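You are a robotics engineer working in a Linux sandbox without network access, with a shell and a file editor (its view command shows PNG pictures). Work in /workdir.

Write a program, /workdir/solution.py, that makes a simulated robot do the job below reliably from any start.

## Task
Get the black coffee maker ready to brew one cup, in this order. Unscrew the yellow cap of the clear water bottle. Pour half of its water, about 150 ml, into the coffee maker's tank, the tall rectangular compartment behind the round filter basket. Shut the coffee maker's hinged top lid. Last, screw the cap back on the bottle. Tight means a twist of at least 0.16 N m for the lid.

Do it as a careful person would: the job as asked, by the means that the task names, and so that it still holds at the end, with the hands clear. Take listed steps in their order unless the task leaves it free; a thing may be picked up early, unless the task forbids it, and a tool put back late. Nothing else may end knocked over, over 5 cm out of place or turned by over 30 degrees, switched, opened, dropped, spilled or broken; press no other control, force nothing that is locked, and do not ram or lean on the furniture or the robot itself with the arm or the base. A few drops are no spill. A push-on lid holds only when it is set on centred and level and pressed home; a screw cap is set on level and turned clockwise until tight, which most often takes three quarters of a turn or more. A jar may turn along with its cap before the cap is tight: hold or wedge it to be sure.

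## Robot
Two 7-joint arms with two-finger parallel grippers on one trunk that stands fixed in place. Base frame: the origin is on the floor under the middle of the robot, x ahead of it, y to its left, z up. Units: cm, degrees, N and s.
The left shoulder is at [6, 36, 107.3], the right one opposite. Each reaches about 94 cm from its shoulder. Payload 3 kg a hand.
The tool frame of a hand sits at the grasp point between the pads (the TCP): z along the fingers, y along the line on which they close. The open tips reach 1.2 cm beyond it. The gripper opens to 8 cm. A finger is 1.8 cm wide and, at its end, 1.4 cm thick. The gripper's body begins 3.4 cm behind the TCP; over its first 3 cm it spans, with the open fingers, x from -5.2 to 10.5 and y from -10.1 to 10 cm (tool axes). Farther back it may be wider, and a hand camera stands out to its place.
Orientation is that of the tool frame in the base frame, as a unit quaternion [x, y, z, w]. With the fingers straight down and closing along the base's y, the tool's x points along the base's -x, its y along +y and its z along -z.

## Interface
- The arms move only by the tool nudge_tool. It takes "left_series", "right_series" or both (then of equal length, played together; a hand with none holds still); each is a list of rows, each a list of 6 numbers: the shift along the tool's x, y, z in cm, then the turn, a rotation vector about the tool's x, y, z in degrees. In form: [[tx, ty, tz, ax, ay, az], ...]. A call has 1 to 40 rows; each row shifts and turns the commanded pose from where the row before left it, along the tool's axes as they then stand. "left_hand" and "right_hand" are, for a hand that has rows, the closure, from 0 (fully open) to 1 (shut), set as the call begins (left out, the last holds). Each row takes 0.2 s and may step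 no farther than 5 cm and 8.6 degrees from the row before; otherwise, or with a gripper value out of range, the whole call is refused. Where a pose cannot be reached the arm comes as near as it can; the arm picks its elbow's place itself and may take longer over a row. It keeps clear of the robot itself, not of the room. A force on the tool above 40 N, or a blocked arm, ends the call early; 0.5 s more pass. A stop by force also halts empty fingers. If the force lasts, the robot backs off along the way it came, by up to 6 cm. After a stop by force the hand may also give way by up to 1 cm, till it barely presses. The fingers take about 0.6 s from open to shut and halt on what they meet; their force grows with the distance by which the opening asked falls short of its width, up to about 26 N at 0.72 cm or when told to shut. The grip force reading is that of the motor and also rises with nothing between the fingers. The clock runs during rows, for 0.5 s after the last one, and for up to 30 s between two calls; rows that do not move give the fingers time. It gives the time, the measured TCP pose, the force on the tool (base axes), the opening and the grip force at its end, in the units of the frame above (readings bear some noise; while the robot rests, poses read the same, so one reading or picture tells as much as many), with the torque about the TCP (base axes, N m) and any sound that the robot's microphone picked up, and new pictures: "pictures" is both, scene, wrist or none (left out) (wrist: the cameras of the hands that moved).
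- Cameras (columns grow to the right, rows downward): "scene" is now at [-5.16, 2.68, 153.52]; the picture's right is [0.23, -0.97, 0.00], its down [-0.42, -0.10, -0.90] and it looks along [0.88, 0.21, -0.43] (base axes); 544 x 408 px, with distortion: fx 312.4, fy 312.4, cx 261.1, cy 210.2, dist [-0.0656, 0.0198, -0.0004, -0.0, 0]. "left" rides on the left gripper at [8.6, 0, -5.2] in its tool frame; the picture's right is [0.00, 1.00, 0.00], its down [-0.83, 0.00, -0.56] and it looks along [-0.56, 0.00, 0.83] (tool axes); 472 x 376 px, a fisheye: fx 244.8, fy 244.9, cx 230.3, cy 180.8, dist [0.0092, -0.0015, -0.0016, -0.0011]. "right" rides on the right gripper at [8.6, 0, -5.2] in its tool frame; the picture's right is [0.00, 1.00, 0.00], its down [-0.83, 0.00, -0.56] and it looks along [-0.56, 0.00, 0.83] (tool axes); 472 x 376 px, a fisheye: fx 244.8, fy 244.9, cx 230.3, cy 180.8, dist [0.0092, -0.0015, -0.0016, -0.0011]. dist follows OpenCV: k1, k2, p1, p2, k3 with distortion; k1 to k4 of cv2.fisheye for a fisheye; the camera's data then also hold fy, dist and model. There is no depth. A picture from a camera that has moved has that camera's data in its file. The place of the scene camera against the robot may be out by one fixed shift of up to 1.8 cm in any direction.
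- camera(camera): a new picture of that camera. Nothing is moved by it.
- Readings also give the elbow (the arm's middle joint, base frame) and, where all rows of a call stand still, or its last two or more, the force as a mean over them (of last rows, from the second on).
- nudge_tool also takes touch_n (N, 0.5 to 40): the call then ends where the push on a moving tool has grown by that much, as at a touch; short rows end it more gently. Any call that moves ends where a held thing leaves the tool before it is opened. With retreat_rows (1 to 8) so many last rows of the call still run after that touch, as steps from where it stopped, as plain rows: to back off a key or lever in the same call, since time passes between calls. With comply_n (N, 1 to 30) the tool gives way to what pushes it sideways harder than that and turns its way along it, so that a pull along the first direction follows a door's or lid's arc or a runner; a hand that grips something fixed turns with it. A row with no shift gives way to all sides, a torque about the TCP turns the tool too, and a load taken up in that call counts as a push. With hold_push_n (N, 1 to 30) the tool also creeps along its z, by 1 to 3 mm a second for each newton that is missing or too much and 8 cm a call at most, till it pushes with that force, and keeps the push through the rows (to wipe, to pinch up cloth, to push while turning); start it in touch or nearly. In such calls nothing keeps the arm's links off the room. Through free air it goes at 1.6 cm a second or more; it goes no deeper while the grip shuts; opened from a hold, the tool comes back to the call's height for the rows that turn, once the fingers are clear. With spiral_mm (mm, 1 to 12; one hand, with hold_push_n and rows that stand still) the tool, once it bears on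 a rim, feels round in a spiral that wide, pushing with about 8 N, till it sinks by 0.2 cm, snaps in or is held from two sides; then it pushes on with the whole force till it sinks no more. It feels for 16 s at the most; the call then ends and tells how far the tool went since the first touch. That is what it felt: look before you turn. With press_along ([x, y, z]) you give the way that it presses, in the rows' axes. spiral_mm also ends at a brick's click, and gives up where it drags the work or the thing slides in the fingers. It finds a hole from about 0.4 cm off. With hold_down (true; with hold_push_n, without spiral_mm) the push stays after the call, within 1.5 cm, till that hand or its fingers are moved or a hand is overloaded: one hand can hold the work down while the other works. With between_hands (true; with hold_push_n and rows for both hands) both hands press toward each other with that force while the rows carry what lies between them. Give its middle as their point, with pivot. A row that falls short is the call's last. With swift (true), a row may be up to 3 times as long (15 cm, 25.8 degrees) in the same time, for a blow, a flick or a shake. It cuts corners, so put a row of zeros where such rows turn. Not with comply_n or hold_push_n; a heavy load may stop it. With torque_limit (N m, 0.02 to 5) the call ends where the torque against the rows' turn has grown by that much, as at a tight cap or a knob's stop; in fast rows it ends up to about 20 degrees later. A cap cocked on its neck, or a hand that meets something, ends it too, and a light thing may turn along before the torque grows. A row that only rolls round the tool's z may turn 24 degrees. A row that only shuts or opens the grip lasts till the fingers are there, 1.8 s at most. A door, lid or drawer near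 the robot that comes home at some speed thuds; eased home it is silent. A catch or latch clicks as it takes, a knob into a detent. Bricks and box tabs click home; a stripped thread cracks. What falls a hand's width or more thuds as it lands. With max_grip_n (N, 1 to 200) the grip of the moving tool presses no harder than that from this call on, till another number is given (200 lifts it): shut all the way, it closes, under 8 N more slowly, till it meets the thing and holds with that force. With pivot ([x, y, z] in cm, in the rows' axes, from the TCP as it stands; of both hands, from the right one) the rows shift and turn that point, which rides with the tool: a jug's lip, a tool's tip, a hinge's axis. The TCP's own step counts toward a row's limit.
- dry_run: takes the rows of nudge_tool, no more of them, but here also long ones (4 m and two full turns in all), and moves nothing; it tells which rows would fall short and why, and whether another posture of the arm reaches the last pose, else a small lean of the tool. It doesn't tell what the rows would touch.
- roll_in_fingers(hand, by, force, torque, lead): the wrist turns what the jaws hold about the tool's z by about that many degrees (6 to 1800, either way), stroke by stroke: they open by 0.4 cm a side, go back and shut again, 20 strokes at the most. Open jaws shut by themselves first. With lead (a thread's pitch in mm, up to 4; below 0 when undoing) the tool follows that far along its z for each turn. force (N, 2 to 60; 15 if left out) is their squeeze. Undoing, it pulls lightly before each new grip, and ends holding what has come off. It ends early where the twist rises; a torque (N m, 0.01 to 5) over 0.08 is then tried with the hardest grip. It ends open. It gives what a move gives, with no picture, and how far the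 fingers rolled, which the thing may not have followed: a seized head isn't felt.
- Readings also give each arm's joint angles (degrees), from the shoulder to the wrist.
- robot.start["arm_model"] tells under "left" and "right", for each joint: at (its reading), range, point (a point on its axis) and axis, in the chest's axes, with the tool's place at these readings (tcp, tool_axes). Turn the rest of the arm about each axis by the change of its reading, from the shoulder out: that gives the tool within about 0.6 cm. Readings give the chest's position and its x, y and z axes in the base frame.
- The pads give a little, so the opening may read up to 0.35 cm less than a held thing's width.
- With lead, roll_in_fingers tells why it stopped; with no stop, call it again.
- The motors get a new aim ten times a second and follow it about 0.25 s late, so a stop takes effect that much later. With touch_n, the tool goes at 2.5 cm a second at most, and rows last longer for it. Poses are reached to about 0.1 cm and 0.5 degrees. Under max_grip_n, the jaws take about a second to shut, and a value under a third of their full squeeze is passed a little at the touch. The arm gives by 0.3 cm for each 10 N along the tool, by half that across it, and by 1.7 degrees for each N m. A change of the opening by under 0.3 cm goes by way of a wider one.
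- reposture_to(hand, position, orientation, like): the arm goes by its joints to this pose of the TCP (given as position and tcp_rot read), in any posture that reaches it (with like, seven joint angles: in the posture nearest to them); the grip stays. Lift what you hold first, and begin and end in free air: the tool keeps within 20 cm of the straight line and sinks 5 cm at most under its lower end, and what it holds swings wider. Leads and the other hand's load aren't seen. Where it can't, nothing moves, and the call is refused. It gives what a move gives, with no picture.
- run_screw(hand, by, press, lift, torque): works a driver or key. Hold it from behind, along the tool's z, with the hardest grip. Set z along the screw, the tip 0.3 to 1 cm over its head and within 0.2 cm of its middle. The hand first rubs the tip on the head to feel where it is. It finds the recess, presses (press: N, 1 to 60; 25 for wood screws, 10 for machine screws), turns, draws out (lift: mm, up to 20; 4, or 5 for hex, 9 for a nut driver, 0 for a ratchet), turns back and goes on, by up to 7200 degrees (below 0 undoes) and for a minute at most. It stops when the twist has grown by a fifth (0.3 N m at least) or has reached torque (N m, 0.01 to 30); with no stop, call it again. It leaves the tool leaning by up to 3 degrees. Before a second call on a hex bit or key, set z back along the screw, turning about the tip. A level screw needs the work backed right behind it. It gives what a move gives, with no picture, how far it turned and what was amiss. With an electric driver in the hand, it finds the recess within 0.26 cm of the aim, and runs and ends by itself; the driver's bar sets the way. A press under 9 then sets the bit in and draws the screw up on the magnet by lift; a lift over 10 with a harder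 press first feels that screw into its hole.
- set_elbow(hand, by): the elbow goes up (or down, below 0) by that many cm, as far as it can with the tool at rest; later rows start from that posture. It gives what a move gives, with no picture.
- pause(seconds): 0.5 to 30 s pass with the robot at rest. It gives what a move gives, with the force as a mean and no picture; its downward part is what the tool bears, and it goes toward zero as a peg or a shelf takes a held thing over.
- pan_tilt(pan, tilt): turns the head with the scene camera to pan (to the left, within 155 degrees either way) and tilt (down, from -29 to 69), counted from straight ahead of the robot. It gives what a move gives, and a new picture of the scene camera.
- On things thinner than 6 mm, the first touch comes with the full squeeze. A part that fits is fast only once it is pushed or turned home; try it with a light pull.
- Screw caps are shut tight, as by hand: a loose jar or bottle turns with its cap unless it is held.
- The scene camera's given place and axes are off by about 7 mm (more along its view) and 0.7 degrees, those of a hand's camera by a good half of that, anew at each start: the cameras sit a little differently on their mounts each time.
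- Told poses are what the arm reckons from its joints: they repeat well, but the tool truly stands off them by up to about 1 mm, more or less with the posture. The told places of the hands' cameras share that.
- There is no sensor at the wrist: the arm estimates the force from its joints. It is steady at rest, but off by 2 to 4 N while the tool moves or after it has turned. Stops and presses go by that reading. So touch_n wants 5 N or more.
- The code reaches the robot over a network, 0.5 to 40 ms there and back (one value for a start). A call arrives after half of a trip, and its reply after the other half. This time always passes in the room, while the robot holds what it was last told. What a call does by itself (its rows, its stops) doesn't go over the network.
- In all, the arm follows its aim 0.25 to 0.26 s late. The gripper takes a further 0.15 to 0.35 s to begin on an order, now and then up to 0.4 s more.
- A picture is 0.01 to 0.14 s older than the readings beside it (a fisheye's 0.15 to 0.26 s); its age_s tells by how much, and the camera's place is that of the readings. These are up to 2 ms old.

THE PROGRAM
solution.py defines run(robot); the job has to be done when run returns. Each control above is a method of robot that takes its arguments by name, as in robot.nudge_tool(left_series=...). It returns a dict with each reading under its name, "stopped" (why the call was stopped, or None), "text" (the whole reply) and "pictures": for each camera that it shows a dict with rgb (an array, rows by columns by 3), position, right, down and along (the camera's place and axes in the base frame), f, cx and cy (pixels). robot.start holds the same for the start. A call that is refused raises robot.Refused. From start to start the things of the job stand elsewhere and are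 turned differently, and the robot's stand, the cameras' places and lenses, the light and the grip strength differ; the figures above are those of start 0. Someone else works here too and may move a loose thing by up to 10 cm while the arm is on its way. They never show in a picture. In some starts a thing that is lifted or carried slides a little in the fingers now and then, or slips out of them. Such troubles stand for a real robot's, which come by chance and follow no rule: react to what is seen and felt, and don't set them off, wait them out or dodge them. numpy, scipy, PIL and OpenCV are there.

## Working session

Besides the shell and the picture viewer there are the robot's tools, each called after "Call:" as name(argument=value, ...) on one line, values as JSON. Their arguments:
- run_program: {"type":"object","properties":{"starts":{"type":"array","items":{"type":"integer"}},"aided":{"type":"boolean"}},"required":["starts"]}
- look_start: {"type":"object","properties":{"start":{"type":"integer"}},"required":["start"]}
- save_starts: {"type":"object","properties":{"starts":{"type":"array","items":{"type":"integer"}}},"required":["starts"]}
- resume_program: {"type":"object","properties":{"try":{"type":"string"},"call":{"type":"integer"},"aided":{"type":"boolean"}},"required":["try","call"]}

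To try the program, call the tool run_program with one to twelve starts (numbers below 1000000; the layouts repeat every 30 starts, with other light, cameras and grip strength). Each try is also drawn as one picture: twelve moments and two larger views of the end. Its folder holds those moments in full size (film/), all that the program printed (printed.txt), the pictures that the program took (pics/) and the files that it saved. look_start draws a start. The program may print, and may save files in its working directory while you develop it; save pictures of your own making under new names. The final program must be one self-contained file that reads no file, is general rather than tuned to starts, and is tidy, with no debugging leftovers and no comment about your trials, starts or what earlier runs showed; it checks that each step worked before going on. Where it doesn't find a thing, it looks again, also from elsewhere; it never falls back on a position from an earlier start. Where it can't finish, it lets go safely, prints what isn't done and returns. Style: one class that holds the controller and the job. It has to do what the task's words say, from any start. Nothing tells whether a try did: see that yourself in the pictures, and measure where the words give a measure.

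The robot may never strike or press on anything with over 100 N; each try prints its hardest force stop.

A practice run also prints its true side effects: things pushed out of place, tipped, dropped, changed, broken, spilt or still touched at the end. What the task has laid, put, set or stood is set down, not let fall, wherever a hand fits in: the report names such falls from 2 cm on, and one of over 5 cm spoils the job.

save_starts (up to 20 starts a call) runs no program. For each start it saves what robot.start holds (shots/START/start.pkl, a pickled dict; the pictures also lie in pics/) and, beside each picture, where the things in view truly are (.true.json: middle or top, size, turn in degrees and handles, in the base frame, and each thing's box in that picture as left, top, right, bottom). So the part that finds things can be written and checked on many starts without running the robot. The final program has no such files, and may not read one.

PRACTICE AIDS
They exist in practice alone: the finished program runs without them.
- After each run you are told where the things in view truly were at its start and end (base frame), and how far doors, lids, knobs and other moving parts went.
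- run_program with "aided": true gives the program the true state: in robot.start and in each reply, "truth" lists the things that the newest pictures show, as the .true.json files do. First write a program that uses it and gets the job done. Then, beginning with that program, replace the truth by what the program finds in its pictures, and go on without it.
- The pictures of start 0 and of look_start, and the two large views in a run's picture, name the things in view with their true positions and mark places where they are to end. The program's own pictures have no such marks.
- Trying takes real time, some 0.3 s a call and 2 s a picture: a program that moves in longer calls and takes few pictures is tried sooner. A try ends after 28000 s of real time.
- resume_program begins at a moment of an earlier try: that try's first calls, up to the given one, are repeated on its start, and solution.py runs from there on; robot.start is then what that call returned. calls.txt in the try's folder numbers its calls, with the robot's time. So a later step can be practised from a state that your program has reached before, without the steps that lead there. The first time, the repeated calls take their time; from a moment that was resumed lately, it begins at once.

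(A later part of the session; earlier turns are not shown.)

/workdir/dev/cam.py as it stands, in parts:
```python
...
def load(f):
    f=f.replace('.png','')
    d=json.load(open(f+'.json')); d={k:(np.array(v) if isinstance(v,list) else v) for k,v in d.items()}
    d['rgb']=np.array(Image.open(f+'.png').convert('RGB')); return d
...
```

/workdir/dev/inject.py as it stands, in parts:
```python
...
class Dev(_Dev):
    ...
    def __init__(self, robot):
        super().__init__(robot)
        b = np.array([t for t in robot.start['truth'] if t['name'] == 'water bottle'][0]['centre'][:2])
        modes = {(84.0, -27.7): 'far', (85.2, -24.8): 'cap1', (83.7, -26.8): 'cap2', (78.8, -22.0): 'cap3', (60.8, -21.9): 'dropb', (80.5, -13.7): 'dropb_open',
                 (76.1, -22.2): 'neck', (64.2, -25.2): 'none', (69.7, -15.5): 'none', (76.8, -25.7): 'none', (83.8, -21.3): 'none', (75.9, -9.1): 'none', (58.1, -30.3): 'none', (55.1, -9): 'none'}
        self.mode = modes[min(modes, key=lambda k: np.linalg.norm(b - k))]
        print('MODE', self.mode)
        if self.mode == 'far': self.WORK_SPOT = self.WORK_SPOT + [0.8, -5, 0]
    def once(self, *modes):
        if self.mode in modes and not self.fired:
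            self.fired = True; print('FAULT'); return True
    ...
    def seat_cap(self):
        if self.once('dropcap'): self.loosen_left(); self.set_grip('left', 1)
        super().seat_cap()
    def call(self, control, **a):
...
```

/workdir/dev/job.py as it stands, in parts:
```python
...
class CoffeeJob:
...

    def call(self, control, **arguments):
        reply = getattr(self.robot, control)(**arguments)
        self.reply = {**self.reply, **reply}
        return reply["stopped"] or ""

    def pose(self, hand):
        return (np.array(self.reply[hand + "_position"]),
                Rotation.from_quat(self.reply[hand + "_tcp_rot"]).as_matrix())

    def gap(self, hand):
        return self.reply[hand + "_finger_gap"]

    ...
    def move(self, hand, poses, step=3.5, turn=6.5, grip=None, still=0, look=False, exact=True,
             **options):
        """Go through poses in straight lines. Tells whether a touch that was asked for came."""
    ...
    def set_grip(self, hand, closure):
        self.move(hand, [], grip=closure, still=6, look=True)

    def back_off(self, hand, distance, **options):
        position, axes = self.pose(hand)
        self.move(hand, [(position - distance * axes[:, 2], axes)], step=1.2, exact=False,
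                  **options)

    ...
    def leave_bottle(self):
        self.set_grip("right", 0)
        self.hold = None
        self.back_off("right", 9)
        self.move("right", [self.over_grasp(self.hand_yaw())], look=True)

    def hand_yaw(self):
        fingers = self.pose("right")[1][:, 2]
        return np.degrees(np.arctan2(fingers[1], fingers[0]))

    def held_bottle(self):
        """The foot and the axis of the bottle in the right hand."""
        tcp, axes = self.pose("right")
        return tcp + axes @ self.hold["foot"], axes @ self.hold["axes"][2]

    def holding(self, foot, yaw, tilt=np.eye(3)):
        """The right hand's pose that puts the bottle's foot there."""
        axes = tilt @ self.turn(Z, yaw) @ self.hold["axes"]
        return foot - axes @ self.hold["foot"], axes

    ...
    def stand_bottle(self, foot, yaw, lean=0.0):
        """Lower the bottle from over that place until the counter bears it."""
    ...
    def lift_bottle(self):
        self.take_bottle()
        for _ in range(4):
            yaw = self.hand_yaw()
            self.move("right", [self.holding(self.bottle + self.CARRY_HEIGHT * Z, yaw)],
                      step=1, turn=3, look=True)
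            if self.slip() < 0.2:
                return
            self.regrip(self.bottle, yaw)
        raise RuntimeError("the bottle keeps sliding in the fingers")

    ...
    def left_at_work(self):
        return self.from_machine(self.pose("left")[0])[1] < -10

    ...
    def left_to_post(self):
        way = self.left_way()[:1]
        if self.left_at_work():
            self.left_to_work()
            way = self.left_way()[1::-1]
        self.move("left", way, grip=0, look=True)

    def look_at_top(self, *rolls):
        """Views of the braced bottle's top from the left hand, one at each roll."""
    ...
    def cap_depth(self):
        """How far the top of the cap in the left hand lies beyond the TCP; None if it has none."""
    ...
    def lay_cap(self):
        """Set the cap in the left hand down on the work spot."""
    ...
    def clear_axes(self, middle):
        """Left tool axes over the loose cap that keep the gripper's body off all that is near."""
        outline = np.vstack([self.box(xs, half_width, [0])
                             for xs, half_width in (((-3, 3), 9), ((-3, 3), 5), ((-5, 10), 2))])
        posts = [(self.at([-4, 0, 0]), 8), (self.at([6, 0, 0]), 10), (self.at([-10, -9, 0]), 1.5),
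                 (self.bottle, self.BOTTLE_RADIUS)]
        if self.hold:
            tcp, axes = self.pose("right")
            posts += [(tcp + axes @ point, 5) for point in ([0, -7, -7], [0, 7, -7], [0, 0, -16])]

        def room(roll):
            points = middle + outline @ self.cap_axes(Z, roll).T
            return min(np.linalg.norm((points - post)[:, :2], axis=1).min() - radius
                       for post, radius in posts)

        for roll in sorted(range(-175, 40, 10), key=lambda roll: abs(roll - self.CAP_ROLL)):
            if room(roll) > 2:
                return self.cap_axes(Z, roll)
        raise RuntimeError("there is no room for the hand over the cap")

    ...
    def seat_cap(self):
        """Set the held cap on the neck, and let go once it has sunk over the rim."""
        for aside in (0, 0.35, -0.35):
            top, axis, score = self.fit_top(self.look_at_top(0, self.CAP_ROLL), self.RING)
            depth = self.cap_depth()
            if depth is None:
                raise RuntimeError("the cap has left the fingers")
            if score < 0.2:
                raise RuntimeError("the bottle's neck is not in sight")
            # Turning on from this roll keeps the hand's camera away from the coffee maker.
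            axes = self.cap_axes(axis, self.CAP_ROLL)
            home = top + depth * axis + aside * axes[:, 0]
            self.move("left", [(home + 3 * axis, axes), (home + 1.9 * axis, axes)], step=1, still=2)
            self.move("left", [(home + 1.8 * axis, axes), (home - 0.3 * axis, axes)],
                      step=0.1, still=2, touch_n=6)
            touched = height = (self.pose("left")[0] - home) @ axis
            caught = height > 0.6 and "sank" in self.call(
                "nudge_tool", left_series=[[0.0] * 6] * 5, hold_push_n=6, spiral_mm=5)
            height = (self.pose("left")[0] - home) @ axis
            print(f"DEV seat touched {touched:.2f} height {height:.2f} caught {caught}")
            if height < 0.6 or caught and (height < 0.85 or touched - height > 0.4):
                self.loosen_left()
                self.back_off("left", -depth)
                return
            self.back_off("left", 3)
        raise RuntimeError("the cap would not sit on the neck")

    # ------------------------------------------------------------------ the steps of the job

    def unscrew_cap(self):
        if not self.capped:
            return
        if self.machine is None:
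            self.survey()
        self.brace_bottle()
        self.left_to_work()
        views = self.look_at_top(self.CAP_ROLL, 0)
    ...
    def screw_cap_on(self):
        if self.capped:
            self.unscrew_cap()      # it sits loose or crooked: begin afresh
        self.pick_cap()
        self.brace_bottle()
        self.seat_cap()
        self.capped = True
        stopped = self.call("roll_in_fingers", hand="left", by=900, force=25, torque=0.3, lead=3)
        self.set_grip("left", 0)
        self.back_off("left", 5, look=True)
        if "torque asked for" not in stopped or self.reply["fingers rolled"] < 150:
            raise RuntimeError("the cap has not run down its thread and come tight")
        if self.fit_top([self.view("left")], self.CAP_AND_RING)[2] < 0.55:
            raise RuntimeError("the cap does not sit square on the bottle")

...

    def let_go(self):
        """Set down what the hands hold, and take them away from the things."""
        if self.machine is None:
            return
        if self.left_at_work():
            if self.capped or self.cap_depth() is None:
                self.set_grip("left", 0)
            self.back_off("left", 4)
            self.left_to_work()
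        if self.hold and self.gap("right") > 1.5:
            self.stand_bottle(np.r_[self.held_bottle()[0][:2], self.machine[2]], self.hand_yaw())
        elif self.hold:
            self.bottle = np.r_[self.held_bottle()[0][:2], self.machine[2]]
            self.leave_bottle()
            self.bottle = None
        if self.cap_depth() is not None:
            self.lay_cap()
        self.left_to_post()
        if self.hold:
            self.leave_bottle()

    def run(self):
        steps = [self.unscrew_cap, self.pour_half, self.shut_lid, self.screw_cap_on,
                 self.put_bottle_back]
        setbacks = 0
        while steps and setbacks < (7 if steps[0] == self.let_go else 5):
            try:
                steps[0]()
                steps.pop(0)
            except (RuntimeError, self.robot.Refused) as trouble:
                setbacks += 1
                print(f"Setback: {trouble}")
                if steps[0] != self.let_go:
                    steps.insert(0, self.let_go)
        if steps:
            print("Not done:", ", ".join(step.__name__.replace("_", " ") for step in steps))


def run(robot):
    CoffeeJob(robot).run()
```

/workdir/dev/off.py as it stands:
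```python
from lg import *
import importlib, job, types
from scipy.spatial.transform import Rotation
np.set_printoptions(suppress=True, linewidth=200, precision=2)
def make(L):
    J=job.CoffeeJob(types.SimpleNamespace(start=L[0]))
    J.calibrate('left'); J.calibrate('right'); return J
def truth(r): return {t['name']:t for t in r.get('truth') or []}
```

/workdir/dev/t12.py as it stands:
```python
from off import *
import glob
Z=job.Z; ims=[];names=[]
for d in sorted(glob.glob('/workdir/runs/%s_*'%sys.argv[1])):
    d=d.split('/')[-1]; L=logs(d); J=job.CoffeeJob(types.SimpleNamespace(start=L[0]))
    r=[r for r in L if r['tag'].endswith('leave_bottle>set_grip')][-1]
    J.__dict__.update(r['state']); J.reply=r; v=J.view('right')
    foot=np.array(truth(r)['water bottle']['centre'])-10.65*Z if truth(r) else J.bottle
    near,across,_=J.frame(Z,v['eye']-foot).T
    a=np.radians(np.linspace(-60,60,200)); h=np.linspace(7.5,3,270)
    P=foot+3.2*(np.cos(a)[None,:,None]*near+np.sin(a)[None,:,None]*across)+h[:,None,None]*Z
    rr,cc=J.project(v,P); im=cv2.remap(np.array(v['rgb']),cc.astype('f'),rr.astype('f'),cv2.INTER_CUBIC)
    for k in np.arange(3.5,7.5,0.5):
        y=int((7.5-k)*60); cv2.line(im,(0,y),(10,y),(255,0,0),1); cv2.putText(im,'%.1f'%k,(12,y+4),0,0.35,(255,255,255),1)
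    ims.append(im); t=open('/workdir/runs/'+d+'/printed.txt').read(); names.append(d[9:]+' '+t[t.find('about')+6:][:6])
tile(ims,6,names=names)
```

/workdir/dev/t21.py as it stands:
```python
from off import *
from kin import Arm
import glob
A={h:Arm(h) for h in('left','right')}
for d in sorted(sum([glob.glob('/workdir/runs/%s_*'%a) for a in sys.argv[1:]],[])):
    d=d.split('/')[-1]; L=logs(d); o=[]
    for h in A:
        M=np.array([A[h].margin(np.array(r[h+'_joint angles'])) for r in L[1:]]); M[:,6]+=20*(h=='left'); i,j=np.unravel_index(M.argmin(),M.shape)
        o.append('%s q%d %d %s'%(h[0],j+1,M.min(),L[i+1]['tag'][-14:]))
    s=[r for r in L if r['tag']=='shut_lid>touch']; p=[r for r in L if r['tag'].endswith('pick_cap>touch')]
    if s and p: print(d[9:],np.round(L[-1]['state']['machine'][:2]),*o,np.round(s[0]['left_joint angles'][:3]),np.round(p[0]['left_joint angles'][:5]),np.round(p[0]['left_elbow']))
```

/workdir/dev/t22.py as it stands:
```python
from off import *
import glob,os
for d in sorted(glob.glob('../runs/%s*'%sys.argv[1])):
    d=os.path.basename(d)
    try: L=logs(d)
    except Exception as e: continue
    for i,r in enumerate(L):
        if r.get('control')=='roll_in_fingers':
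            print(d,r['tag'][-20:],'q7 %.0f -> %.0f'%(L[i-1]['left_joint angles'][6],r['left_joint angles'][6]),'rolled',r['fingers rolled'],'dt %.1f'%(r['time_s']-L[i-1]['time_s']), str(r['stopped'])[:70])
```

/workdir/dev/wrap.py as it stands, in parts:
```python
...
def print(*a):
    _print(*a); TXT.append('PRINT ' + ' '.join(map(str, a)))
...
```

View /workdir/runs/013_start95/film.png

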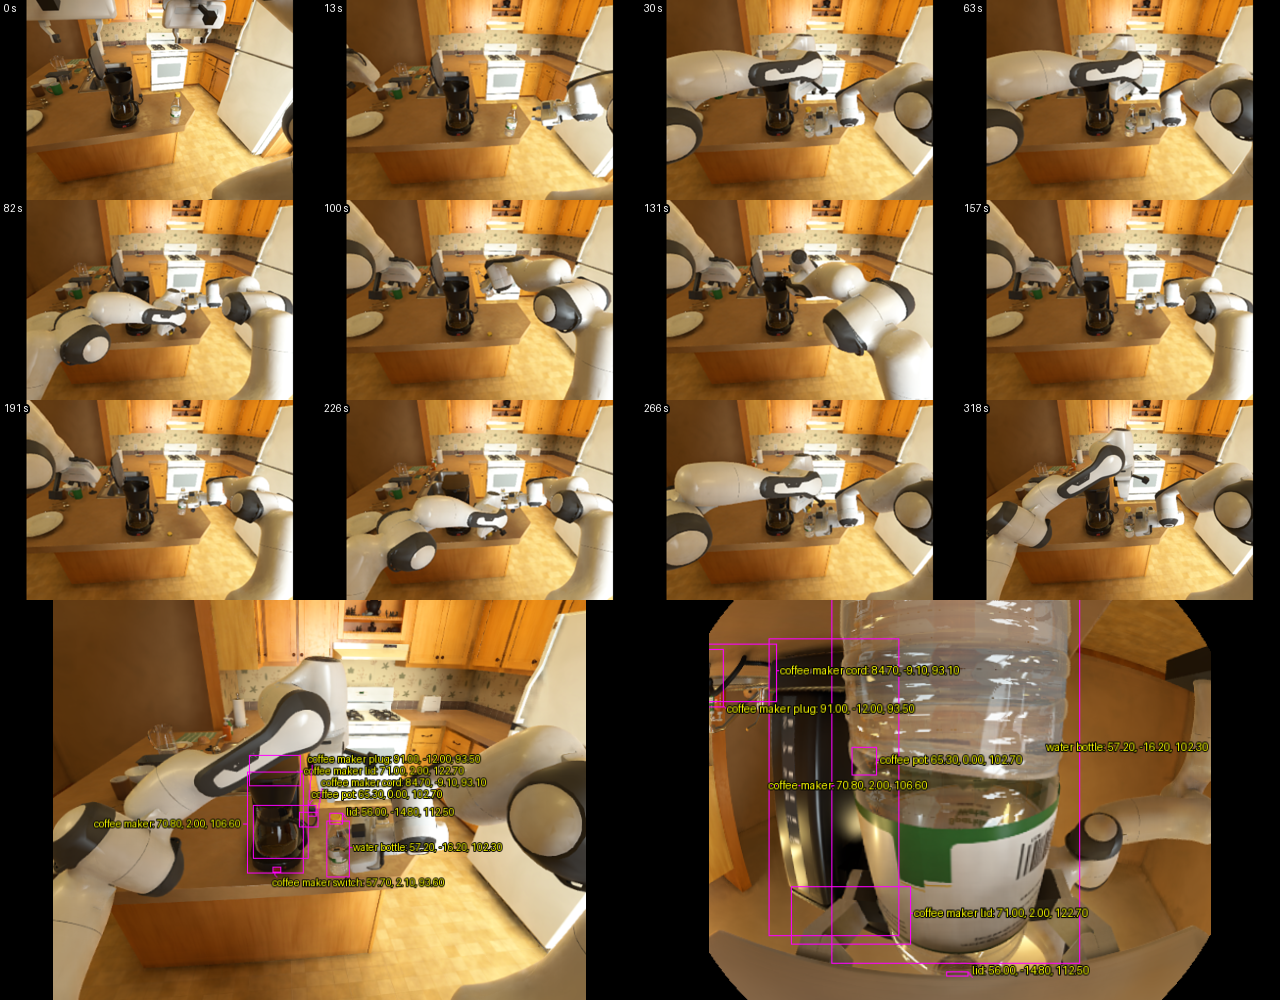

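```bash
cd /workdir/dev; cp job.py job_v13.py; python3 - <<'E'
s=open('job.py').read()
s=s.replace('''            yaw = self.hand_yaw()
            self.move("right", [self.holding(self.bottle + self.CARRY_HEIGHT * Z, yaw)],
                      step=1, turn=3, look=True)
''','''            yaw = self.hand_yaw()
            position, axes = self.holding(self.bottle, yaw)
            position[2] = self.pose("right")[0][2] + self.CARRY_HEIGHT
            self.move("right", [(position, axes)], step=1, turn=3, look=True)
''')
s=s.replace("sorted(range(-175, 40, 10)","sorted(range(-115, 40, 10)")
s=s.replace('''            # Turning on from this roll keeps the hand's camera away from the coffee maker.
''','')
s=s.replace('''        raise RuntimeError("the cap would not sit on the neck")
''','''        raise RuntimeError("the cap would not sit on the neck")

    def tighten_cap(self):
        """Turn in short strokes, clear of the coffee maker. Tells whether it ran down tight."""
        axes, rolled, stopped = self.pose("left")[1], 0, ""
        while not stopped and rolled < 800:
            self.move("left", [(self.pose("left")[0], axes)], turn=8)
            stopped = self.call("roll_in_fingers", hand="left", by=100, force=25, torque=0.3, lead=3)
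            rolled += self.reply["fingers rolled"]
        return "torque asked for" in stopped and rolled > 150
''')
s=s.replace('''        stopped = self.call("roll_in_fingers", hand="left", by=900, force=25, torque=0.3, lead=3)
        self.set_grip("left", 0)
        self.back_off("left", 5, look=True)
        if "torque asked for" not in stopped or self.reply["fingers rolled"] < 150:
''','''        tight = self.tighten_cap()
        self.set_grip("left", 0)
        self.back_off("left", 5, look=True)
        if not tight:
''')
open('job.py','w').write(s)
s=open('inject.py').read()
s=s.replace("(85.2, -24.8): 'cap1'","(85.2, -24.8): 'redo'").replace("(78.8, -22.0): 'cap3'","(78.8, -22.0): 'none'")
open('inject.py','w').write(s)
E
diff job_v13.py job.py; cat job.py wrap.py inject.py > ../solution.py
```

```text
528,529c528,530
<             self.move("right", [self.holding(self.bottle + self.CARRY_HEIGHT * Z, yaw)],
<                       step=1, turn=3, look=True)
---
>             position, axes = self.holding(self.bottle, yaw)
>             position[2] = self.pose("right")[0][2] + self.CARRY_HEIGHT
>             self.move("right", [(position, axes)], step=1, turn=3, look=True)
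682c683
<         for roll in sorted(range(-175, 40, 10), key=lambda roll: abs(roll - self.CAP_ROLL)):
---
>         for roll in sorted(range(-115, 40, 10), key=lambda roll: abs(roll - self.CAP_ROLL)):
728d728
<             # Turning on from this roll keeps the hand's camera away from the coffee maker.
745a746,754
>     def tighten_cap(self):
>         """Turn in short strokes, clear of the coffee maker. Tells whether it ran down tight."""
>         axes, rolled, stopped = self.pose("left")[1], 0, ""
>         while not stopped and rolled < 800:
>             self.move("left", [(self.pose("left")[0], axes)], turn=8)
>             stopped = self.call("roll_in_fingers", hand="left", by=100, force=25, torque=0.3, lead=3)
>             rolled += self.reply["fingers rolled"]
>         return "torque asked for" in stopped and rolled > 150
> 
872c881
<         stopped = self.call("roll_in_fingers", hand="left", by=900, force=25, torque=0.3, lead=3)
---
>         tight = self.tighten_cap()
875c884
<         if "torque asked for" not in stopped or self.reply["fingers rolled"] < 150:
---
>         if not tight:
```

Call:
run_program(starts=[122,123,124,125,127,134,165,136], aided=true)

```text
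start 122: the program ran to its end; ended at 273 s after 100 calls; force stops 0; side effects: none; picture: runs/014_start122/film.png
truly, at the start (base frame, cm): water bottle middle [85.2, -24.8, 102.0], turned 81.0 degrees; coffee maker middle [70.9, 2.0, 106.6], turned -90.0 degrees; coffee maker lid middle [71.1, 11.7, 130.0], turned to 100.0 degrees (shut 0.0, open 100.0)
truly, at the end (base frame, cm): water bottle middle [85.3, -24.8, 102.0], turned 78.0 degrees; coffee maker middle [70.9, 2.0, 106.6], turned -90.0 degrees; coffee maker lid middle [71.1, 2.0, 122.7], turned to -0.0 degrees (shut 0.0, open 100.0); lid middle [85.3, -24.8, 112.4], turned 77.0 degrees; coffee maker plug middle [91.0, -12.1, 93.5], turned -89.0 degrees; coffee maker cord middle [84.8, -8.8, 93.1]; coffee pot middle [65.4, -0.1, 102.7], turned -125.0 degrees
truly, parts that move: coffee maker lid turns from 0 (shut) to 100 (open) degrees: 100 at the start, -0 to 100 on the way, -0 at the end; coffee maker switch turns from 0 (shut) to 16 (open) degrees: 0 at the start, 0 to 0 on the way, 0 at the end
MODE redo
The water line shows about 150 ml poured.
DEV seat touched 0.44 height 0.44 caught False
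FAULT

start 123: the program ran to its end; ended at 254 s after 86 calls; force stops 0; side effects: none; picture: runs/014_start123/film.png
truly, at the start (base frame, cm): water bottle middle [83.7, -26.8, 102.0], turned 71.0 degrees; coffee maker middle [70.9, 7.0, 106.6], turned -90.0 degrees; coffee maker lid middle [71.1, 16.7, 130.0], turned to 100.0 degrees (shut 0.0, open 100.0)
truly, at the end (base frame, cm): water bottle middle [83.8, -26.6, 102.0], turned 71.0 degrees; coffee maker middle [70.9, 7.0, 106.6], turned -90.0 degrees; coffee maker lid middle [71.1, 7.0, 122.7], turned to -0.0 degrees (shut 0.0, open 100.0); lid middle [83.8, -26.6, 112.4], turned 65.0 degrees; coffee pot middle [65.4, 4.9, 102.7], turned -125.0 degrees
truly, parts that move: coffee maker lid turns from 0 (shut) to 100 (open) degrees: 100 at the start, -0 to 100 on the way, -0 at the end; coffee maker switch turns from 0 (shut) to 16 (open) degrees: 0 at the start, 0 to 0 on the way, 0 at the end
MODE cap2
FAULT
The water line shows about 149 ml poured.
DEV seat touched 0.36 height 0.36 caught False

start 124: the program ran to its end; ended at 305 s after 107 calls; force stops 0; side effects: none; picture: runs/014_start124/film.png
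truly, at the start (base frame, cm): water bottle middle [55.1, -9.0, 102.0], turned -13.0 degrees; coffee maker middle [65.9, 12.0, 106.6], turned -90.0 degrees; coffee maker lid middle [66.1, 21.7, 130.0], turned to 100.0 degrees (shut 0.0, open 100.0); lid middle [55.1, -9.0, 112.4], turned -13.0 degrees
truly, at the end (base frame, cm): water bottle middle [55.2, -9.1, 102.0], turned -21.0 degrees; coffee maker middle [65.9, 12.0, 106.6], turned -90.0 degrees; coffee maker lid middle [66.1, 12.0, 122.7], turned to -0.0 degrees (shut 0.0, open 100.0); lid middle [55.2, -9.1, 112.4], turned -18.0 degrees; coffee pot middle [60.4, 9.9, 102.7], turned -125.0 degrees
truly, parts that move: coffee maker lid turns from 0 (shut) to 100 (open) degrees: 100 at the start, -0 to 100 on the way, -0 at the end; coffee maker switch turns from 0 (shut) to 16 (open) degrees: 0 at the start, 0 to 0 on the way, 0 at the end
MODE none
The water line shows about 144 ml poured.
DEV seat touched 0.28 height 0.28 caught False

start 125: the program ran to its end; ended at 264 s after 98 calls; force stops 0; side effects: none; picture: runs/014_start125/film.png
truly, at the start (base frame, cm): water bottle middle [58.1, -30.3, 102.0], turned 168.0 degrees; coffee maker middle [70.9, 2.0, 106.6], turned -90.0 degrees; coffee maker lid middle [71.1, 11.7, 130.0], turned to 100.0 degrees (shut 0.0, open 100.0); lid middle [58.1, -30.3, 112.4], turned 168.0 degrees
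truly, at the end (base frame, cm): water bottle middle [58.2, -30.5, 102.0], turned 166.0 degrees; coffee maker middle [70.9, 2.0, 106.6], turned -90.0 degrees; coffee maker lid middle [71.1, 2.0, 122.7], turned to -0.0 degrees (shut 0.0, open 100.0); lid middle [58.2, -30.5, 112.4], turned 163.0 degrees; coffee pot middle [65.4, 0.0, 102.7], turned -125.0 degrees
truly, parts that move: coffee maker lid turns from 0 (shut) to 100 (open) degrees: 100 at the start, -0 to 100 on the way, -0 at the end; coffee maker switch turns from 0 (shut) to 16 (open) degrees: 0 at the start, 0 to 0 on the way, 0 at the end
MODE none
The water line shows about 141 ml poured.
DEV seat touched 0.24 height 0.24 caught False

start 127: the program ran to its end; ended at 373 s after 139 calls; force stops 0; side effects: none; picture: runs/014_start127/film.png
truly, at the start (base frame, cm): water bottle middle [76.1, -22.2, 102.0], turned -140.0 degrees; coffee maker middle [70.9, 7.0, 106.6], turned -90.0 degrees; coffee maker lid middle [71.1, 16.7, 130.0], turned to 100.0 degrees (shut 0.0, open 100.0)
truly, at the end (base frame, cm): water bottle middle [76.0, -22.2, 102.0], turned -129.0 degrees; coffee maker middle [70.9, 7.0, 106.6], turned -90.0 degrees; coffee maker lid middle [71.1, 7.0, 122.7], turned to -0.0 degrees (shut 0.0, open 100.0); lid middle [76.0, -22.2, 112.4], turned -132.0 degrees; coffee pot middle [65.4, 4.9, 102.7], turned -125.0 degrees
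truly, parts that move: coffee maker lid turns from 0 (shut) to 100 (open) degrees: 100 at the start, -0 to 100 on the way, -0 at the end; coffee maker switch turns from 0 (shut) to 16 (open) degrees: 0 at the start, 0 to 0 on the way, 0 at the end
MODE neck
FAULT
The water line shows about 153 ml poured.
DEV seat touched 0.38 height 0.38 caught False

start 134: the program ran to its end; ended at 248 s after 85 calls; force stops 0; side effects: none; picture: runs/014_start134/film.png
truly, at the start (base frame, cm): water bottle middle [75.9, -9.1, 102.0], turned -84.0 degrees; coffee maker middle [65.9, 12.0, 106.6], turned -90.0 degrees; coffee maker lid middle [66.1, 21.7, 130.0], turned to 100.0 degrees (shut 0.0, open 100.0)
truly, at the end (base frame, cm): water bottle middle [76.0, -9.1, 102.0], turned -88.0 degrees; coffee maker middle [65.9, 12.0, 106.6], turned -90.0 degrees; coffee maker lid middle [66.1, 12.0, 122.7], turned to -0.0 degrees (shut 0.0, open 100.0); lid middle [76.0, -9.1, 112.4], turned -91.0 degrees; coffee maker plug middle [86.0, -2.1, 93.5], turned -89.0 degrees; coffee maker cord middle [79.8, 1.2, 93.1]; coffee pot middle [60.4, 9.9, 102.7], turned -125.0 degrees
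truly, parts that move: coffee maker lid turns from 0 (shut) to 100 (open) degrees: 100 at the start, -0 to 100 on the way, -0 at the end; coffee maker switch turns from 0 (shut) to 16 (open) degrees: 0 at the start, 0 to 0 on the way, 0 at the end
MODE none
The water line shows about 144 ml poured.
DEV seat touched 0.22 height 0.22 caught False

start 165: the program ran to its end; ended at 255 s after 87 calls; force stops 0; side effects: none; picture: runs/014_start165/film.png
truly, at the start (base frame, cm): water bottle middle [84.0, -27.7, 102.0], turned 131.0 degrees; coffee maker middle [75.9, 7.0, 106.6], turned -90.0 degrees; coffee maker lid middle [76.1, 16.7, 130.0], turned to 100.0 degrees (shut 0.0, open 100.0)
truly, at the end (base frame, cm): water bottle middle [83.9, -27.8, 102.0], turned 132.0 degrees; coffee maker middle [75.9, 7.0, 106.6], turned -90.0 degrees; coffee maker lid middle [76.1, 7.0, 122.7], turned to -0.0 degrees (shut 0.0, open 100.0); lid middle [83.9, -27.8, 112.4], turned 127.0 degrees; coffee pot middle [70.4, 4.9, 102.7], turned -125.0 degrees
truly, parts that move: coffee maker lid turns from 0 (shut) to 100 (open) degrees: 100 at the start, -0 to 100 on the way, -0 at the end; coffee maker switch turns from 0 (shut) to 16 (open) degrees: 0 at the start, 0 to 0 on the way, 0 at the end
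MODE far
The water line shows about 163 ml poured.
DEV seat touched 0.22 height 0.22 caught False

start 136: the program ran to its end; ended at 319 s after 114 calls; force stops 0; side effects: none; picture: runs/014_start136/film.png
truly, at the start (base frame, cm): water bottle middle [83.9, -15.3, 102.0], turned -118.0 degrees; coffee maker middle [70.9, 12.0, 106.6], turned -90.0 degrees; coffee maker lid middle [71.1, 21.7, 130.0], turned to 100.0 degrees (shut 0.0, open 100.0)
truly, at the end (base frame, cm): water bottle middle [83.9, -15.2, 102.0], turned -125.0 degrees; coffee maker middle [70.9, 12.0, 106.6], turned -90.0 degrees; coffee maker lid middle [71.1, 12.0, 122.7], turned to -0.0 degrees (shut 0.0, open 100.0); lid middle [83.9, -15.2, 112.4], turned 52.0 degrees; coffee maker plug middle [91.0, -2.1, 93.5], turned -89.0 degrees; coffee maker cord middle [84.8, 1.2, 93.1]; coffee pot middle [65.4, 9.9, 102.7], turned -125.0 degrees
truly, parts that move: coffee maker lid turns from 0 (shut) to 100 (open) degrees: 100 at the start, -0 to 100 on the way, -0 at the end; coffee maker switch turns from 0 (shut) to 16 (open) degrees: 0 at the start, 0 to 0 on the way, 0 at the end
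MODE dropb_open
FAULT
Setback: left the tool
The water line shows about 147 ml poured.
DEV seat touched 0.77 height 0.15 caught True
```

```bash
cd /workdir/dev; python3 t22.py 014; grep -n "rel" ../runs/014_start136/trace.txt | cut -c1-260; grep -n "rel" ../runs/014_start124/trace.txt | cut -c1-260;  python3 t21.py 014
```

```text
014_start122 unscrew_cap q7 6 -> 103 rolled -280.0 dt 19.3 it has come off its thread and is still held
014_start122 w_cap_on>tighten_cap q7 85 -> -12 rolled 100.0 dt 7.4 None
014_start122 w_cap_on>tighten_cap q7 86 -> -11 rolled 100.0 dt 7.4 None
014_start122 w_cap_on>tighten_cap q7 86 -> 4 rolled 63.0 dt 15.0 the twist at the wrist rose to the torque asked for
014_start123 unscrew_cap q7 5 -> 102 rolled -280.0 dt 21.2 it has come off its thread and is still held
014_start123 w_cap_on>tighten_cap q7 88 -> -10 rolled 100.0 dt 7.8 None
014_start123 w_cap_on>tighten_cap q7 88 -> -10 rolled 100.0 dt 8.0 None
014_start123 w_cap_on>tighten_cap q7 88 -> -0 rolled 63.0 dt 16.2 the twist at the wrist rose to the torque asked for
014_start124 unscrew_cap q7 2 -> 92 rolled -270.0 dt 20.8 it has come off its thread and is still held
014_start124 w_cap_on>tighten_cap q7 87 -> -13 rolled 100.0 dt 7.9 None
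014_start124 w_cap_on>tighten_cap q7 87 -> -12 rolled 100.0 dt 7.8 None
014_start124 w_cap_on>tighten_cap q7 88 -> 1 rolled 64.0 dt 15.9 the twist at the wrist rose to the torque asked for
014_start125 unscrew_cap q7 7 -> 102 rolled -280.0 dt 21.5 it has come off its thread and is still held
014_start125 w_cap_on>tighten_cap q7 85 -> -12 rolled 100.0 dt 7.7 None
014_start125 w_cap_on>tighten_cap q7 85 -> -12 rolled 100.0 dt 8.0 None
014_start125 w_cap_on>tighten_cap q7 86 -> 5 rolled 64.0 dt 16.1 the twist at the wrist rose to the torque asked for
014_start127 unscrew_cap q7 7 -> 93 rolled -270.0 dt 19.3 it has come off its thread and is still held
014_start127 w_cap_on>tighten_cap q7 86 -> -11 rolled 100.0 dt 7.5 None
014_start127 w_cap_on>tighten_cap q7 86 -> -12 rolled 100.0 dt 7.5 None
014_start127 w_cap_on>tighten_cap q7 86 -> 7 rolled 63.0 dt 14.8 the twist at the wrist rose to the torque asked for
014_start134 unscrew_cap q7 2 -> 91 rolled -270.0 dt 19.5 it has come off its thread and is still held
014_start134 w_cap_on>tighten_cap q7 86 -> -15 rolled 100.0 dt 7.7 None
014_start134 w_cap_on>tighten_cap q7 86 -> -14 rolled 100.0 dt 7.6 None
014_start134 w_cap_on>tighten_cap q7 86 -> -1 rolled 63.0 dt 15.0 the twist at the wrist rose to the torque asked for
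014_start136 unscrew_cap q7 5 -> 92 rolled -450.0 dt 35.7 it has come off its thread and is still held
014_start136 w_cap_on>tighten_cap q7 89 -> -9 rolled 100.0 dt 7.7 None
014_start136 w_cap_on>tighten_cap q7 89 -> -9 rolled 100.0 dt 8.0 None
014_start136 w_cap_on>tighten_cap q7 89 -> -6 rolled 64.0 dt 15.8 the twist at the wrist rose to the torque asked for
014_start165 unscrew_cap q7 6 -> 101 rolled -280.0 dt 21.5 it has come off its thread and is still held
014_start165 w_cap_on>tighten_cap q7 82 -> -13 rolled 100.0 dt 8.4 None
014_start165 w_cap_on>tighten_cap q7 84 -> -12 rolled 100.0 dt 8.3 None
014_start165 w_cap_on>tighten_cap q7 84 -> 1 rolled 69.0 dt 15.8 the twist at the wrist rose to the torque asked for
27:17 t33 unscrew_cap>left_to_work L [ 54.16  -5.62 121.09] g8.01 F2 up0.00 rel0
28:18 t34 unscrew_cap>left_to_work>raise_elbow L [ 54.27  -5.65 121.07] g8.01 F2 up0.00 rel0 {'left hand out of reach, approached as far as the arm can': 'row 1'}
29:19 t35 unscrew_cap>look_at_top L [ 54.67  -5.93 118.07] g8.01 F1 in[ 0.03 -0.14  5.68] tilt10 up0.00 rel0
30:20 t38 unscrew_cap>look_at_top L [ 54.64  -5.97 118.09] g8.01 F2 in[-0.12 -0.01  5.7 ] tilt10 up0.00 rel0
33:21 t41 unscrew_cap L [ 55.32  -6.64 113.2 ] g8.01 F2 in[-0.06  0.06  0.72] tilt10 up0.00 rel0
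34:22 t76 unscrew_cap L [ 55.17  -6.69 114.16] g3.08 F1 in[0.07 0.02 0.67] tilt10 up1.02 rel89 {'stopped': 'it has come off its thread and is still held', 'fingers rolled': '-450.0', 'strokes': '4'}
149:94 t244 screw_cap_on>seat_cap>seat_cap L [ 55.14  -6.9  113.94] g3.04 F1 in[ 0.05 -0.03  0.55] tilt10 up0.92 rel88 {'stopped': 'stopped in row 18 (left hand): the force on the tool changed by as muc', 'stopped in row 18 (left hand)': 'the force on the tool
150:95 t251 screw_cap_on>seat_cap>seat_cap L [ 55.45  -6.88 113.35] g3.04 F1 in[0.   0.04 0.55] tilt9 up0.30 rel87 {'stopped': 'stopped in row 5 (left hand): it sank and bears again, or is held from', 'the left tool went since the first touch': '[0.33, 0.02, -
152:96 t253 screw_cap_on>seat_cap>seat_cap>loosen_left L [ 55.45  -6.88 113.35] g4.44 F1 in[ 0.07 -0.03  0.56] tilt9 up0.29 rel87
153:97 t254 screw_cap_on>seat_cap>seat_cap>back_off L [ 55.45  -6.88 113.35] g4.44 F1 in[ 0.07 -0.03  0.56] tilt9 up0.29 rel87
154:98 t255 screw_cap_on>tighten_cap L [ 55.45  -6.88 113.35] g4.44 F1 in[ 0.07 -0.03  0.56] tilt9 up0.29 rel87
155:99 t262 screw_cap_on>tighten_cap L [ 55.44  -7.03 113.27] g4.77 F3 in[0.08 0.02 0.57] tilt9 up0.19 rel347 {'fingers rolled': '100.0', 'strokes': '2'}
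156:100 t266 screw_cap_on>tighten_cap L [ 55.44  -6.95 113.27] g4.77 F1 in[0.02 0.01 0.57] tilt9 up0.19 rel347
157:101 t274 screw_cap_on>tighten_cap L [ 55.4   -7.04 113.19] g4.77 F4 in[0.06 0.06 0.59] tilt9 up0.09 rel248 {'fingers rolled': '100.0', 'strokes': '2'}
158:102 t277 screw_cap_on>tighten_cap L [ 55.36  -7.05 113.17] g4.77 F1 in[-0.11  0.03  0.58] tilt9 up0.09 rel248
159:103 t292 screw_cap_on>tighten_cap L [ 55.42  -6.97 113.11] g4.77 F2 in[-0.05 -0.05  0.62] tilt9 up-0.03 rel178 {'stopped': 'the twist at the wrist rose to the torque asked for', 'fingers rolled': '64.0', 'strokes': '3'}
160:104 t295 screw_cap_on>set_grip L [ 55.42  -6.97 113.11] g7.99 F2 in[-0.05 -0.05  0.62] tilt9 up-0.03 rel178
161:105 t296 screw_cap_on>back_off L [ 54.73  -6.54 118.05] g7.99 F3 in[-0.03 -0.06  5.63] tilt9 up-0.02 rel178
164:106 t300 put_bottle_back>left_to_post>left_to_work L [ 54.3   -5.61 121.07] g7.99 F1 up-0.02 rel178
165:107 t304 put_bottle_back>left_to_post L [ 42.96  29.6  133.58] g7.99 F2 up-0.02 rel177
3:2 t3 unscrew_cap>survey L [ 35.95  30.04 136.03] g8.00 F2 up0.05 rel0
27:17 t30 unscrew_cap>left_to_work L [ 49.25  -4.66 121.12] g8.00 F3 up0.00 rel0
28:18 t32 unscrew_cap>look_at_top L [ 49.59  -4.91 118.11] g8.00 F2 in[ 0.09 -0.05  5.71] tilt10 up0.00 rel0
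29:19 t35 unscrew_cap>look_at_top L [ 49.6   -4.92 118.08] g8.00 F2 in[-0.01 -0.09  5.68] tilt10 up0.00 rel0
32:20 t37 unscrew_cap L [ 50.16  -5.67 113.11] g8.00 F2 in[-0.01  0.06  0.62] tilt10 up0.00 rel0
33:21 t58 unscrew_cap L [ 50.04  -5.68 113.95] g3.07 F4 in[-0.01  0.05  0.65] tilt11 up0.82 rel271 {'stopped': 'it has come off its thread and is still held', 'fingers rolled': '-270.0', 'strokes': '3'}
134:80 t222 screw_cap_on>seat_cap>seat_cap L [ 49.84  -5.55 114.98] g3.06 F3 in[-0.06 -0.03  0.6 ] tilt11 up1.94 rel273
135:81 t227 screw_cap_on>seat_cap>seat_cap L [ 50.02  -5.74 113.32] g3.06 F3 in[-0.13  0.01  0.54] tilt10 up0.31 rel273 {'stopped': 'stopped in row 19 (left hand): the force on the tool changed by as muc', 'stopped in row 19 (left hand)': 'the force on the too
137:82 t229 screw_cap_on>seat_cap>seat_cap>loosen_left L [ 50.04  -5.75 113.32] g4.36 F4 in[-0.12  0.03  0.53] tilt10 up0.32 rel273
138:83 t229 screw_cap_on>seat_cap>seat_cap>back_off L [ 50.04  -5.75 113.32] g4.36 F4 in[-0.12  0.03  0.53] tilt10 up0.32 rel273
139:84 t230 screw_cap_on>tighten_cap L [ 50.04  -5.75 113.32] g4.36 F4 in[-0.12  0.03  0.53] tilt10 up0.32 rel273
140:85 t238 screw_cap_on>tighten_cap L [ 50.01  -5.78 113.22] g4.77 F4 in[-0.23 -0.14  0.56] tilt9 up0.19 rel174 {'fingers rolled': '100.0', 'strokes': '2'}
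141:86 t241 screw_cap_on>tighten_cap L [ 49.98  -5.9  113.21] g4.77 F2 in[ 0.07 -0.13  0.54] tilt9 up0.19 rel174
142:87 t249 screw_cap_on>tighten_cap L [ 50.    -6.11 113.16] g4.77 F4 in[0.05 0.04 0.56] tilt10 up0.10 rel74 {'fingers rolled': '100.0', 'strokes': '2'}
143:88 t252 screw_cap_on>tighten_cap L [ 49.98  -6.1  113.18] g4.77 F2 in[-0.06  0.02  0.59] tilt10 up0.09 rel74
144:89 t268 screw_cap_on>tighten_cap L [ 50.02  -6.05 113.15] g4.79 F5 in[-0.12 -0.01  0.68] tilt9 up-0.03 rel3 {'stopped': 'the twist at the wrist rose to the torque asked for', 'fingers rolled': '64.0', 'strokes': '3'}
145:90 t270 screw_cap_on>set_grip L [ 50.02  -6.05 113.16] g7.99 F5 in[-0.12 -0.01  0.69] tilt9 up-0.03 rel3
146:91 t272 screw_cap_on>back_off L [ 49.28  -5.61 118.11] g7.99 F6 in[-0.1  -0.01  5.71] tilt9 up-0.03 rel3
149:92 t275 put_bottle_back>left_to_post>left_to_work L [ 49.29  -4.66 121.09] g7.99 F3 up-0.03 rel3
150:93 t279 put_bottle_back>left_to_post L [ 38.36  30.63 133.5 ] g7.99 F2 up-0.03 rel3
122 [71.  2.] l q6 35 shut_lid r q4 35 unscrew_cap [ 87.  14. -57.] [46. 48.  0. 67. -0.] [ 26.  15. 122.]
123 [71.  7.] l q4 36 ap_on>pick_cap r q4 36 e>stand_bottle [ 74.   4. -42.] [ 42.  57.  13.  52. -12.] [ 28.  14. 118.]
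124 [66. 12.] l q4 37 d>left_to_post r q4 29 e>stand_bottle [ 40. -10.  -8.] [ 44.  26.  -0. 105.   0.] [ 21.  21. 132.]
125 [71.  2.] l q7 36 unscrew_cap r q4 29 ottle>back_off [ 85.  14. -55.] [46. 48.  1. 67. -1.] [ 26.  15. 122.]
127 [71.  7.] l q4 42 f>left_to_post r q4 36 e>stand_bottle [ 67.   4. -36.] [39. 40.  6. 81. -5.] [ 26.  19. 126.]
134 [66. 12.] l q4 36 f>left_to_post r q4 29 p>left_to_work [ 36. -10.  -5.] [ 41.  26.   3. 105.  -2.] [ 22.  22. 132.]
136 [71. 12.] l q2 40 d>left_to_post r q4 30 ottle>back_off [ 57.  -2. -28.] [ 27.  35.  16.  92. -11.] [ 27.  23. 129.]
165 [76.  7.] l q1 16 shut_lid r q4 44 p>left_to_work [ 92.  28. -78.] [ 56.  60. -27.  50.  24.] [ 26.  12. 116.]
```

```bash
cd /workdir/dev; for s in 165 125 124; do echo $s; grep -E "pour_half R|water_level|next_tilt|PRINT" ../runs/014_start$s/trace.txt | cut -c1-160; done; python3 t12.py 014
```

```text
165
PRINT MODE far
35 t96 pour_half R [ 86.25 -11.89 117.44] g6.24 F5 in[0.8  0.06 0.61] tilt30
      next_tilt -> 91.20
37 t100 pour_half R [ 85.38  -6.52 125.25] g6.24 F10 in[0.72 0.08 0.64] tilt80
38 t109 pour_half R [ 85.38  -6.7  126.63] g6.22 F10 in[0.67 0.03 0.6 ] tilt92
39 t114 pour_half R [ 86.2  -11.91 117.46] g6.22 F4 in[0.81 0.12 0.6 ] tilt31
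      water_level -> 4.97
PRINT The water line shows about 163 ml poured.
      next_tilt -> None
PRINT DEV seat touched 0.22 height 0.22 caught False
125
PRINT MODE none
40 t98 pour_half R [ 82.03 -17.14 117.31] g6.14 F4 in[ 1.09 -0.11  0.61] tilt30
      next_tilt -> 91.20
42 t103 pour_half R [ 81.24 -11.72 125.12] g6.14 F6 in[ 1.12 -0.09  0.57] tilt80
43 t111 pour_half R [ 81.26 -11.99 126.32] g6.14 F4 in[ 1.11 -0.09  0.65] tilt91
44 t116 pour_half R [ 82.12 -17.13 117.23] g6.14 F3 in[ 1.13 -0.01  0.73] tilt31
      water_level -> 5.70
PRINT The water line shows about 141 ml poured.
      next_tilt -> None
PRINT DEV seat touched 0.24 height 0.24 caught False
124
PRINT MODE none
35 t90 pour_half R [ 76.56  -6.99 117.49] g6.33 F5 in[0.96 0.03 0.45] tilt30
      next_tilt -> 91.20
37 t95 pour_half R [ 75.54  -1.69 125.37] g6.33 F6 in[0.95 0.05 0.44] tilt79
38 t103 pour_half R [ 75.75  -1.89 126.51] g6.31 F6 in[0.9  0.01 0.4 ] tilt91
39 t108 pour_half R [ 76.47  -7.1  117.5 ] g6.31 F3 in[0.97 0.05 0.45] tilt30
      water_level -> 6.10
      next_tilt -> 91.21
41 t112 pour_half R [ 75.68  -1.7  125.39] g6.31 F6 in[0.94 0.09 0.42] tilt77
42 t121 pour_half R [ 75.65  -1.79 126.65] g6.31 F4 in[0.89 0.01 0.51] tilt90
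43 t125 pour_half R [ 76.5   -7.09 117.53] g6.31 F4 in[1.   0.01 0.51] tilt28
      water_level -> 5.84
      next_tilt -> 91.60
45 t130 pour_half R [ 75.58  -1.68 125.39] g6.31 F4 in[0.96 0.04 0.5 ] tilt77
46 t138 pour_half R [ 75.7   -1.85 126.68] g6.31 F7 in[0.93 0.06 0.48] tilt90
47 t143 pour_half R [ 76.52  -7.1  117.53] g6.31 F4 in[0.93 0.09 0.55] tilt28
      water_level -> 5.61
PRINT The water line shows about 144 ml poured.
      next_tilt -> None
PRINT DEV seat touched 0.28 height 0.28 caught False
```

View /tmp/m.png

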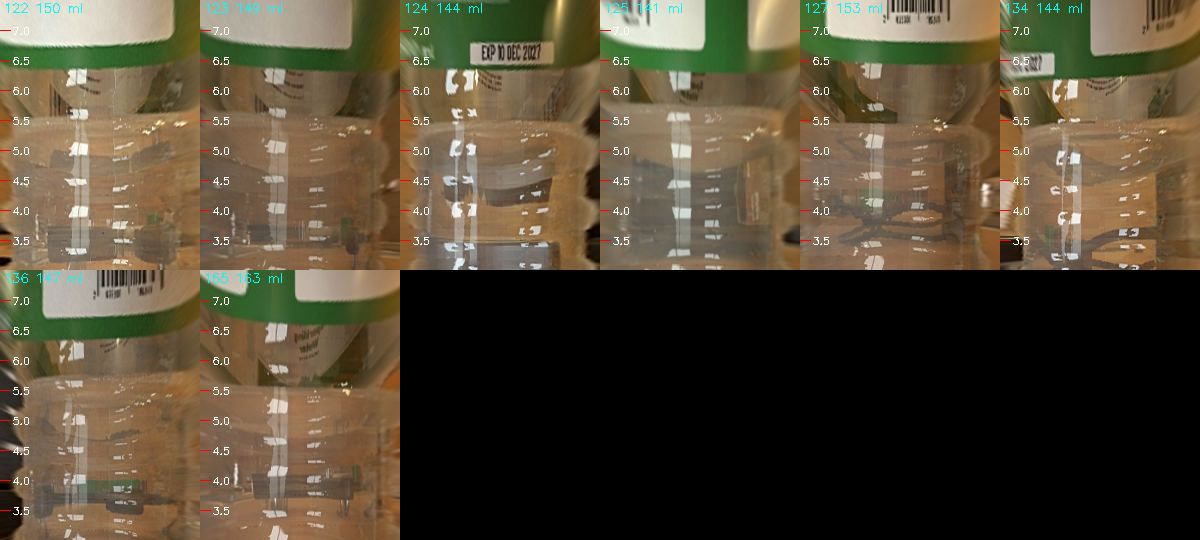

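```bash
cd /workdir/dev; cp job.py job_v14.py; python3 - <<'E'
s=open('job.py').read()
a=s.index('    def let_go(self):'); b=s.index('    def run(self):')
s=s[:a]+'''    def settle_bottle(self):
        """Stand the bottle where the right hand has it; if it has left the fingers, back away."""
        if not self.hold:
            return
        foot = np.r_[self.held_bottle()[0][:2], self.machine[2]]
        if self.gap("right") > 1.5:
            self.stand_bottle(foot, self.hand_yaw())
        else:
            self.bottle = foot
            self.leave_bottle()
            self.bottle = None

    def let_go(self):
        """Set down what the hands hold, and take them away from the things."""
        if self.machine is None:
            return
        try:
            if self.left_at_work():
                if self.capped or self.cap_depth() is None:
                    self.set_grip("left", 0)
                self.back_off("left", 4)
                self.left_to_work()
            if self.cap_depth() is not None:
                self.settle_bottle()
                self.lay_cap()
            self.left_to_post()
        finally:
            self.settle_bottle()
            if self.hold:
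                self.leave_bottle()

'''+s[b:]
s=s.replace('''            print(f"DEV seat touched {touched:.2f} height {height:.2f} caught {caught}")\n''','')
s=s.replace('''            touched = height = (self.pose("left")[0] - home) @ axis
            caught = height > 0.6 and''','''            touched = (self.pose("left")[0] - home) @ axis
            caught = touched > 0.6 and''')
open('job.py','w').write(s)
s=open('inject.py').read()
s=s.replace("(78.8, -22.0): 'none'","(78.8, -22.0): 'seatfail'").replace("(64.2, -25.2): 'none'","(64.2, -25.2): 'stuck'").replace("(69.7, -15.5): 'none'","(69.7, -15.5): 'nudge'")
a=s.index('    def call(self, control')
s=s[:a]+'''    def tighten_cap(self):
        ok = super().tighten_cap()
        if self.once('stuck'): self.stuck = True
        return False if self.once('redo') else ok
    stuck = False
    def left_to_work(self):
        super().left_to_work()
        if self.stuck: raise RuntimeError('stuck')
'''
s=s.replace("        super().seat_cap()","        if self.once('seatfail'): self.look_at_top(0); raise RuntimeError('seatfail')\n        super().seat_cap()")
open('inject.py','w').write(s)
E
cat job.py wrap.py inject.py > ../solution.py; grep -H MODE ../runs/012*/printed.txt; python3 - <<'E'
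import json,glob
for i in range(20):
    fs=glob.glob(f'/workdir/shots/{i}/**/*scene*.true.json',recursive=True)
    if fs:
        T=json.load(open(fs[0])); T=T if isinstance(T,list) else T.get('things',T)
        print(i,[ (t['name'],t['centre'][:2]) for t in T if t['name'] in('water bottle','coffee maker')])
E
```

```text
../runs/012_start61/printed.txt:MODE cap3
../runs/012_start62/printed.txt:MODE cap1
../runs/012_start63/printed.txt:MODE cap2
../runs/012_start66/printed.txt:MODE redo_loose
../runs/012_start67/printed.txt:MODE redo
../runs/012_start68/printed.txt:MODE dropb
../runs/012_start69/printed.txt:MODE wrong
../runs/012_start72/printed.txt:MODE dropcap_low
../runs/012_start73/printed.txt:MODE dropb_open
../runs/012_start74/printed.txt:MODE nudge
../runs/012_start75/printed.txt:MODE far
../runs/012_start77/printed.txt:MODE dropcap
0 [('water bottle', [82.0, -9.4]), ('coffee maker', [70.9, 7.0])]
1 [('water bottle', [78.8, -22.0]), ('coffee maker', [70.9, 12.0])]
2 [('water bottle', [85.2, -24.8]), ('coffee maker', [70.9, 2.0])]
3 [('water bottle', [83.7, -26.8]), ('coffee maker', [70.9, 7.0])]
4 [('water bottle', [55.1, -9.0]), ('coffee maker', [65.9, 12.0])]
5 [('water bottle', [58.1, -30.3]), ('coffee maker', [70.9, 2.0])]
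6 [('water bottle', [69.7, -15.5]), ('coffee maker', [65.9, 12.0])]
7 [('water bottle', [76.1, -22.2]), ('coffee maker', [70.9, 7.0])]
8 [('water bottle', [60.8, -21.9]), ('coffee maker', [70.9, 7.0])]
9 [('water bottle', [64.2, -25.2]), ('coffee maker', [70.9, 12.0])]
10 [('water bottle', [86.3, -16.4]), ('coffee maker', [65.9, 7.0])]
11 [('water bottle', [83.2, -6.6]), ('coffee maker', [70.9, 7.0])]
12 [('water bottle', [83.8, -21.3]), ('coffee maker', [70.9, 7.0])]
13 [('water bottle', [80.5, -13.7]), ('coffee maker', [70.9, 7.0])]
14 [('water bottle', [75.9, -9.1]), ('coffee maker', [65.9, 12.0])]
15 [('water bottle', [84.0, -27.7]), ('coffee maker', [75.9, 7.0])]
16 [('water bottle', [83.9, -15.3]), ('coffee maker', [70.9, 12.0])]
17 [('water bottle', [76.8, -25.7]), ('coffee maker', [70.9, 7.0])]
18 [('water bottle', [58.7, -8.0]), ('coffee maker', [70.9, 12.0])]
19 [('water bottle', [84.6, -9.6]), ('coffee maker', [70.9, 12.0])]
```

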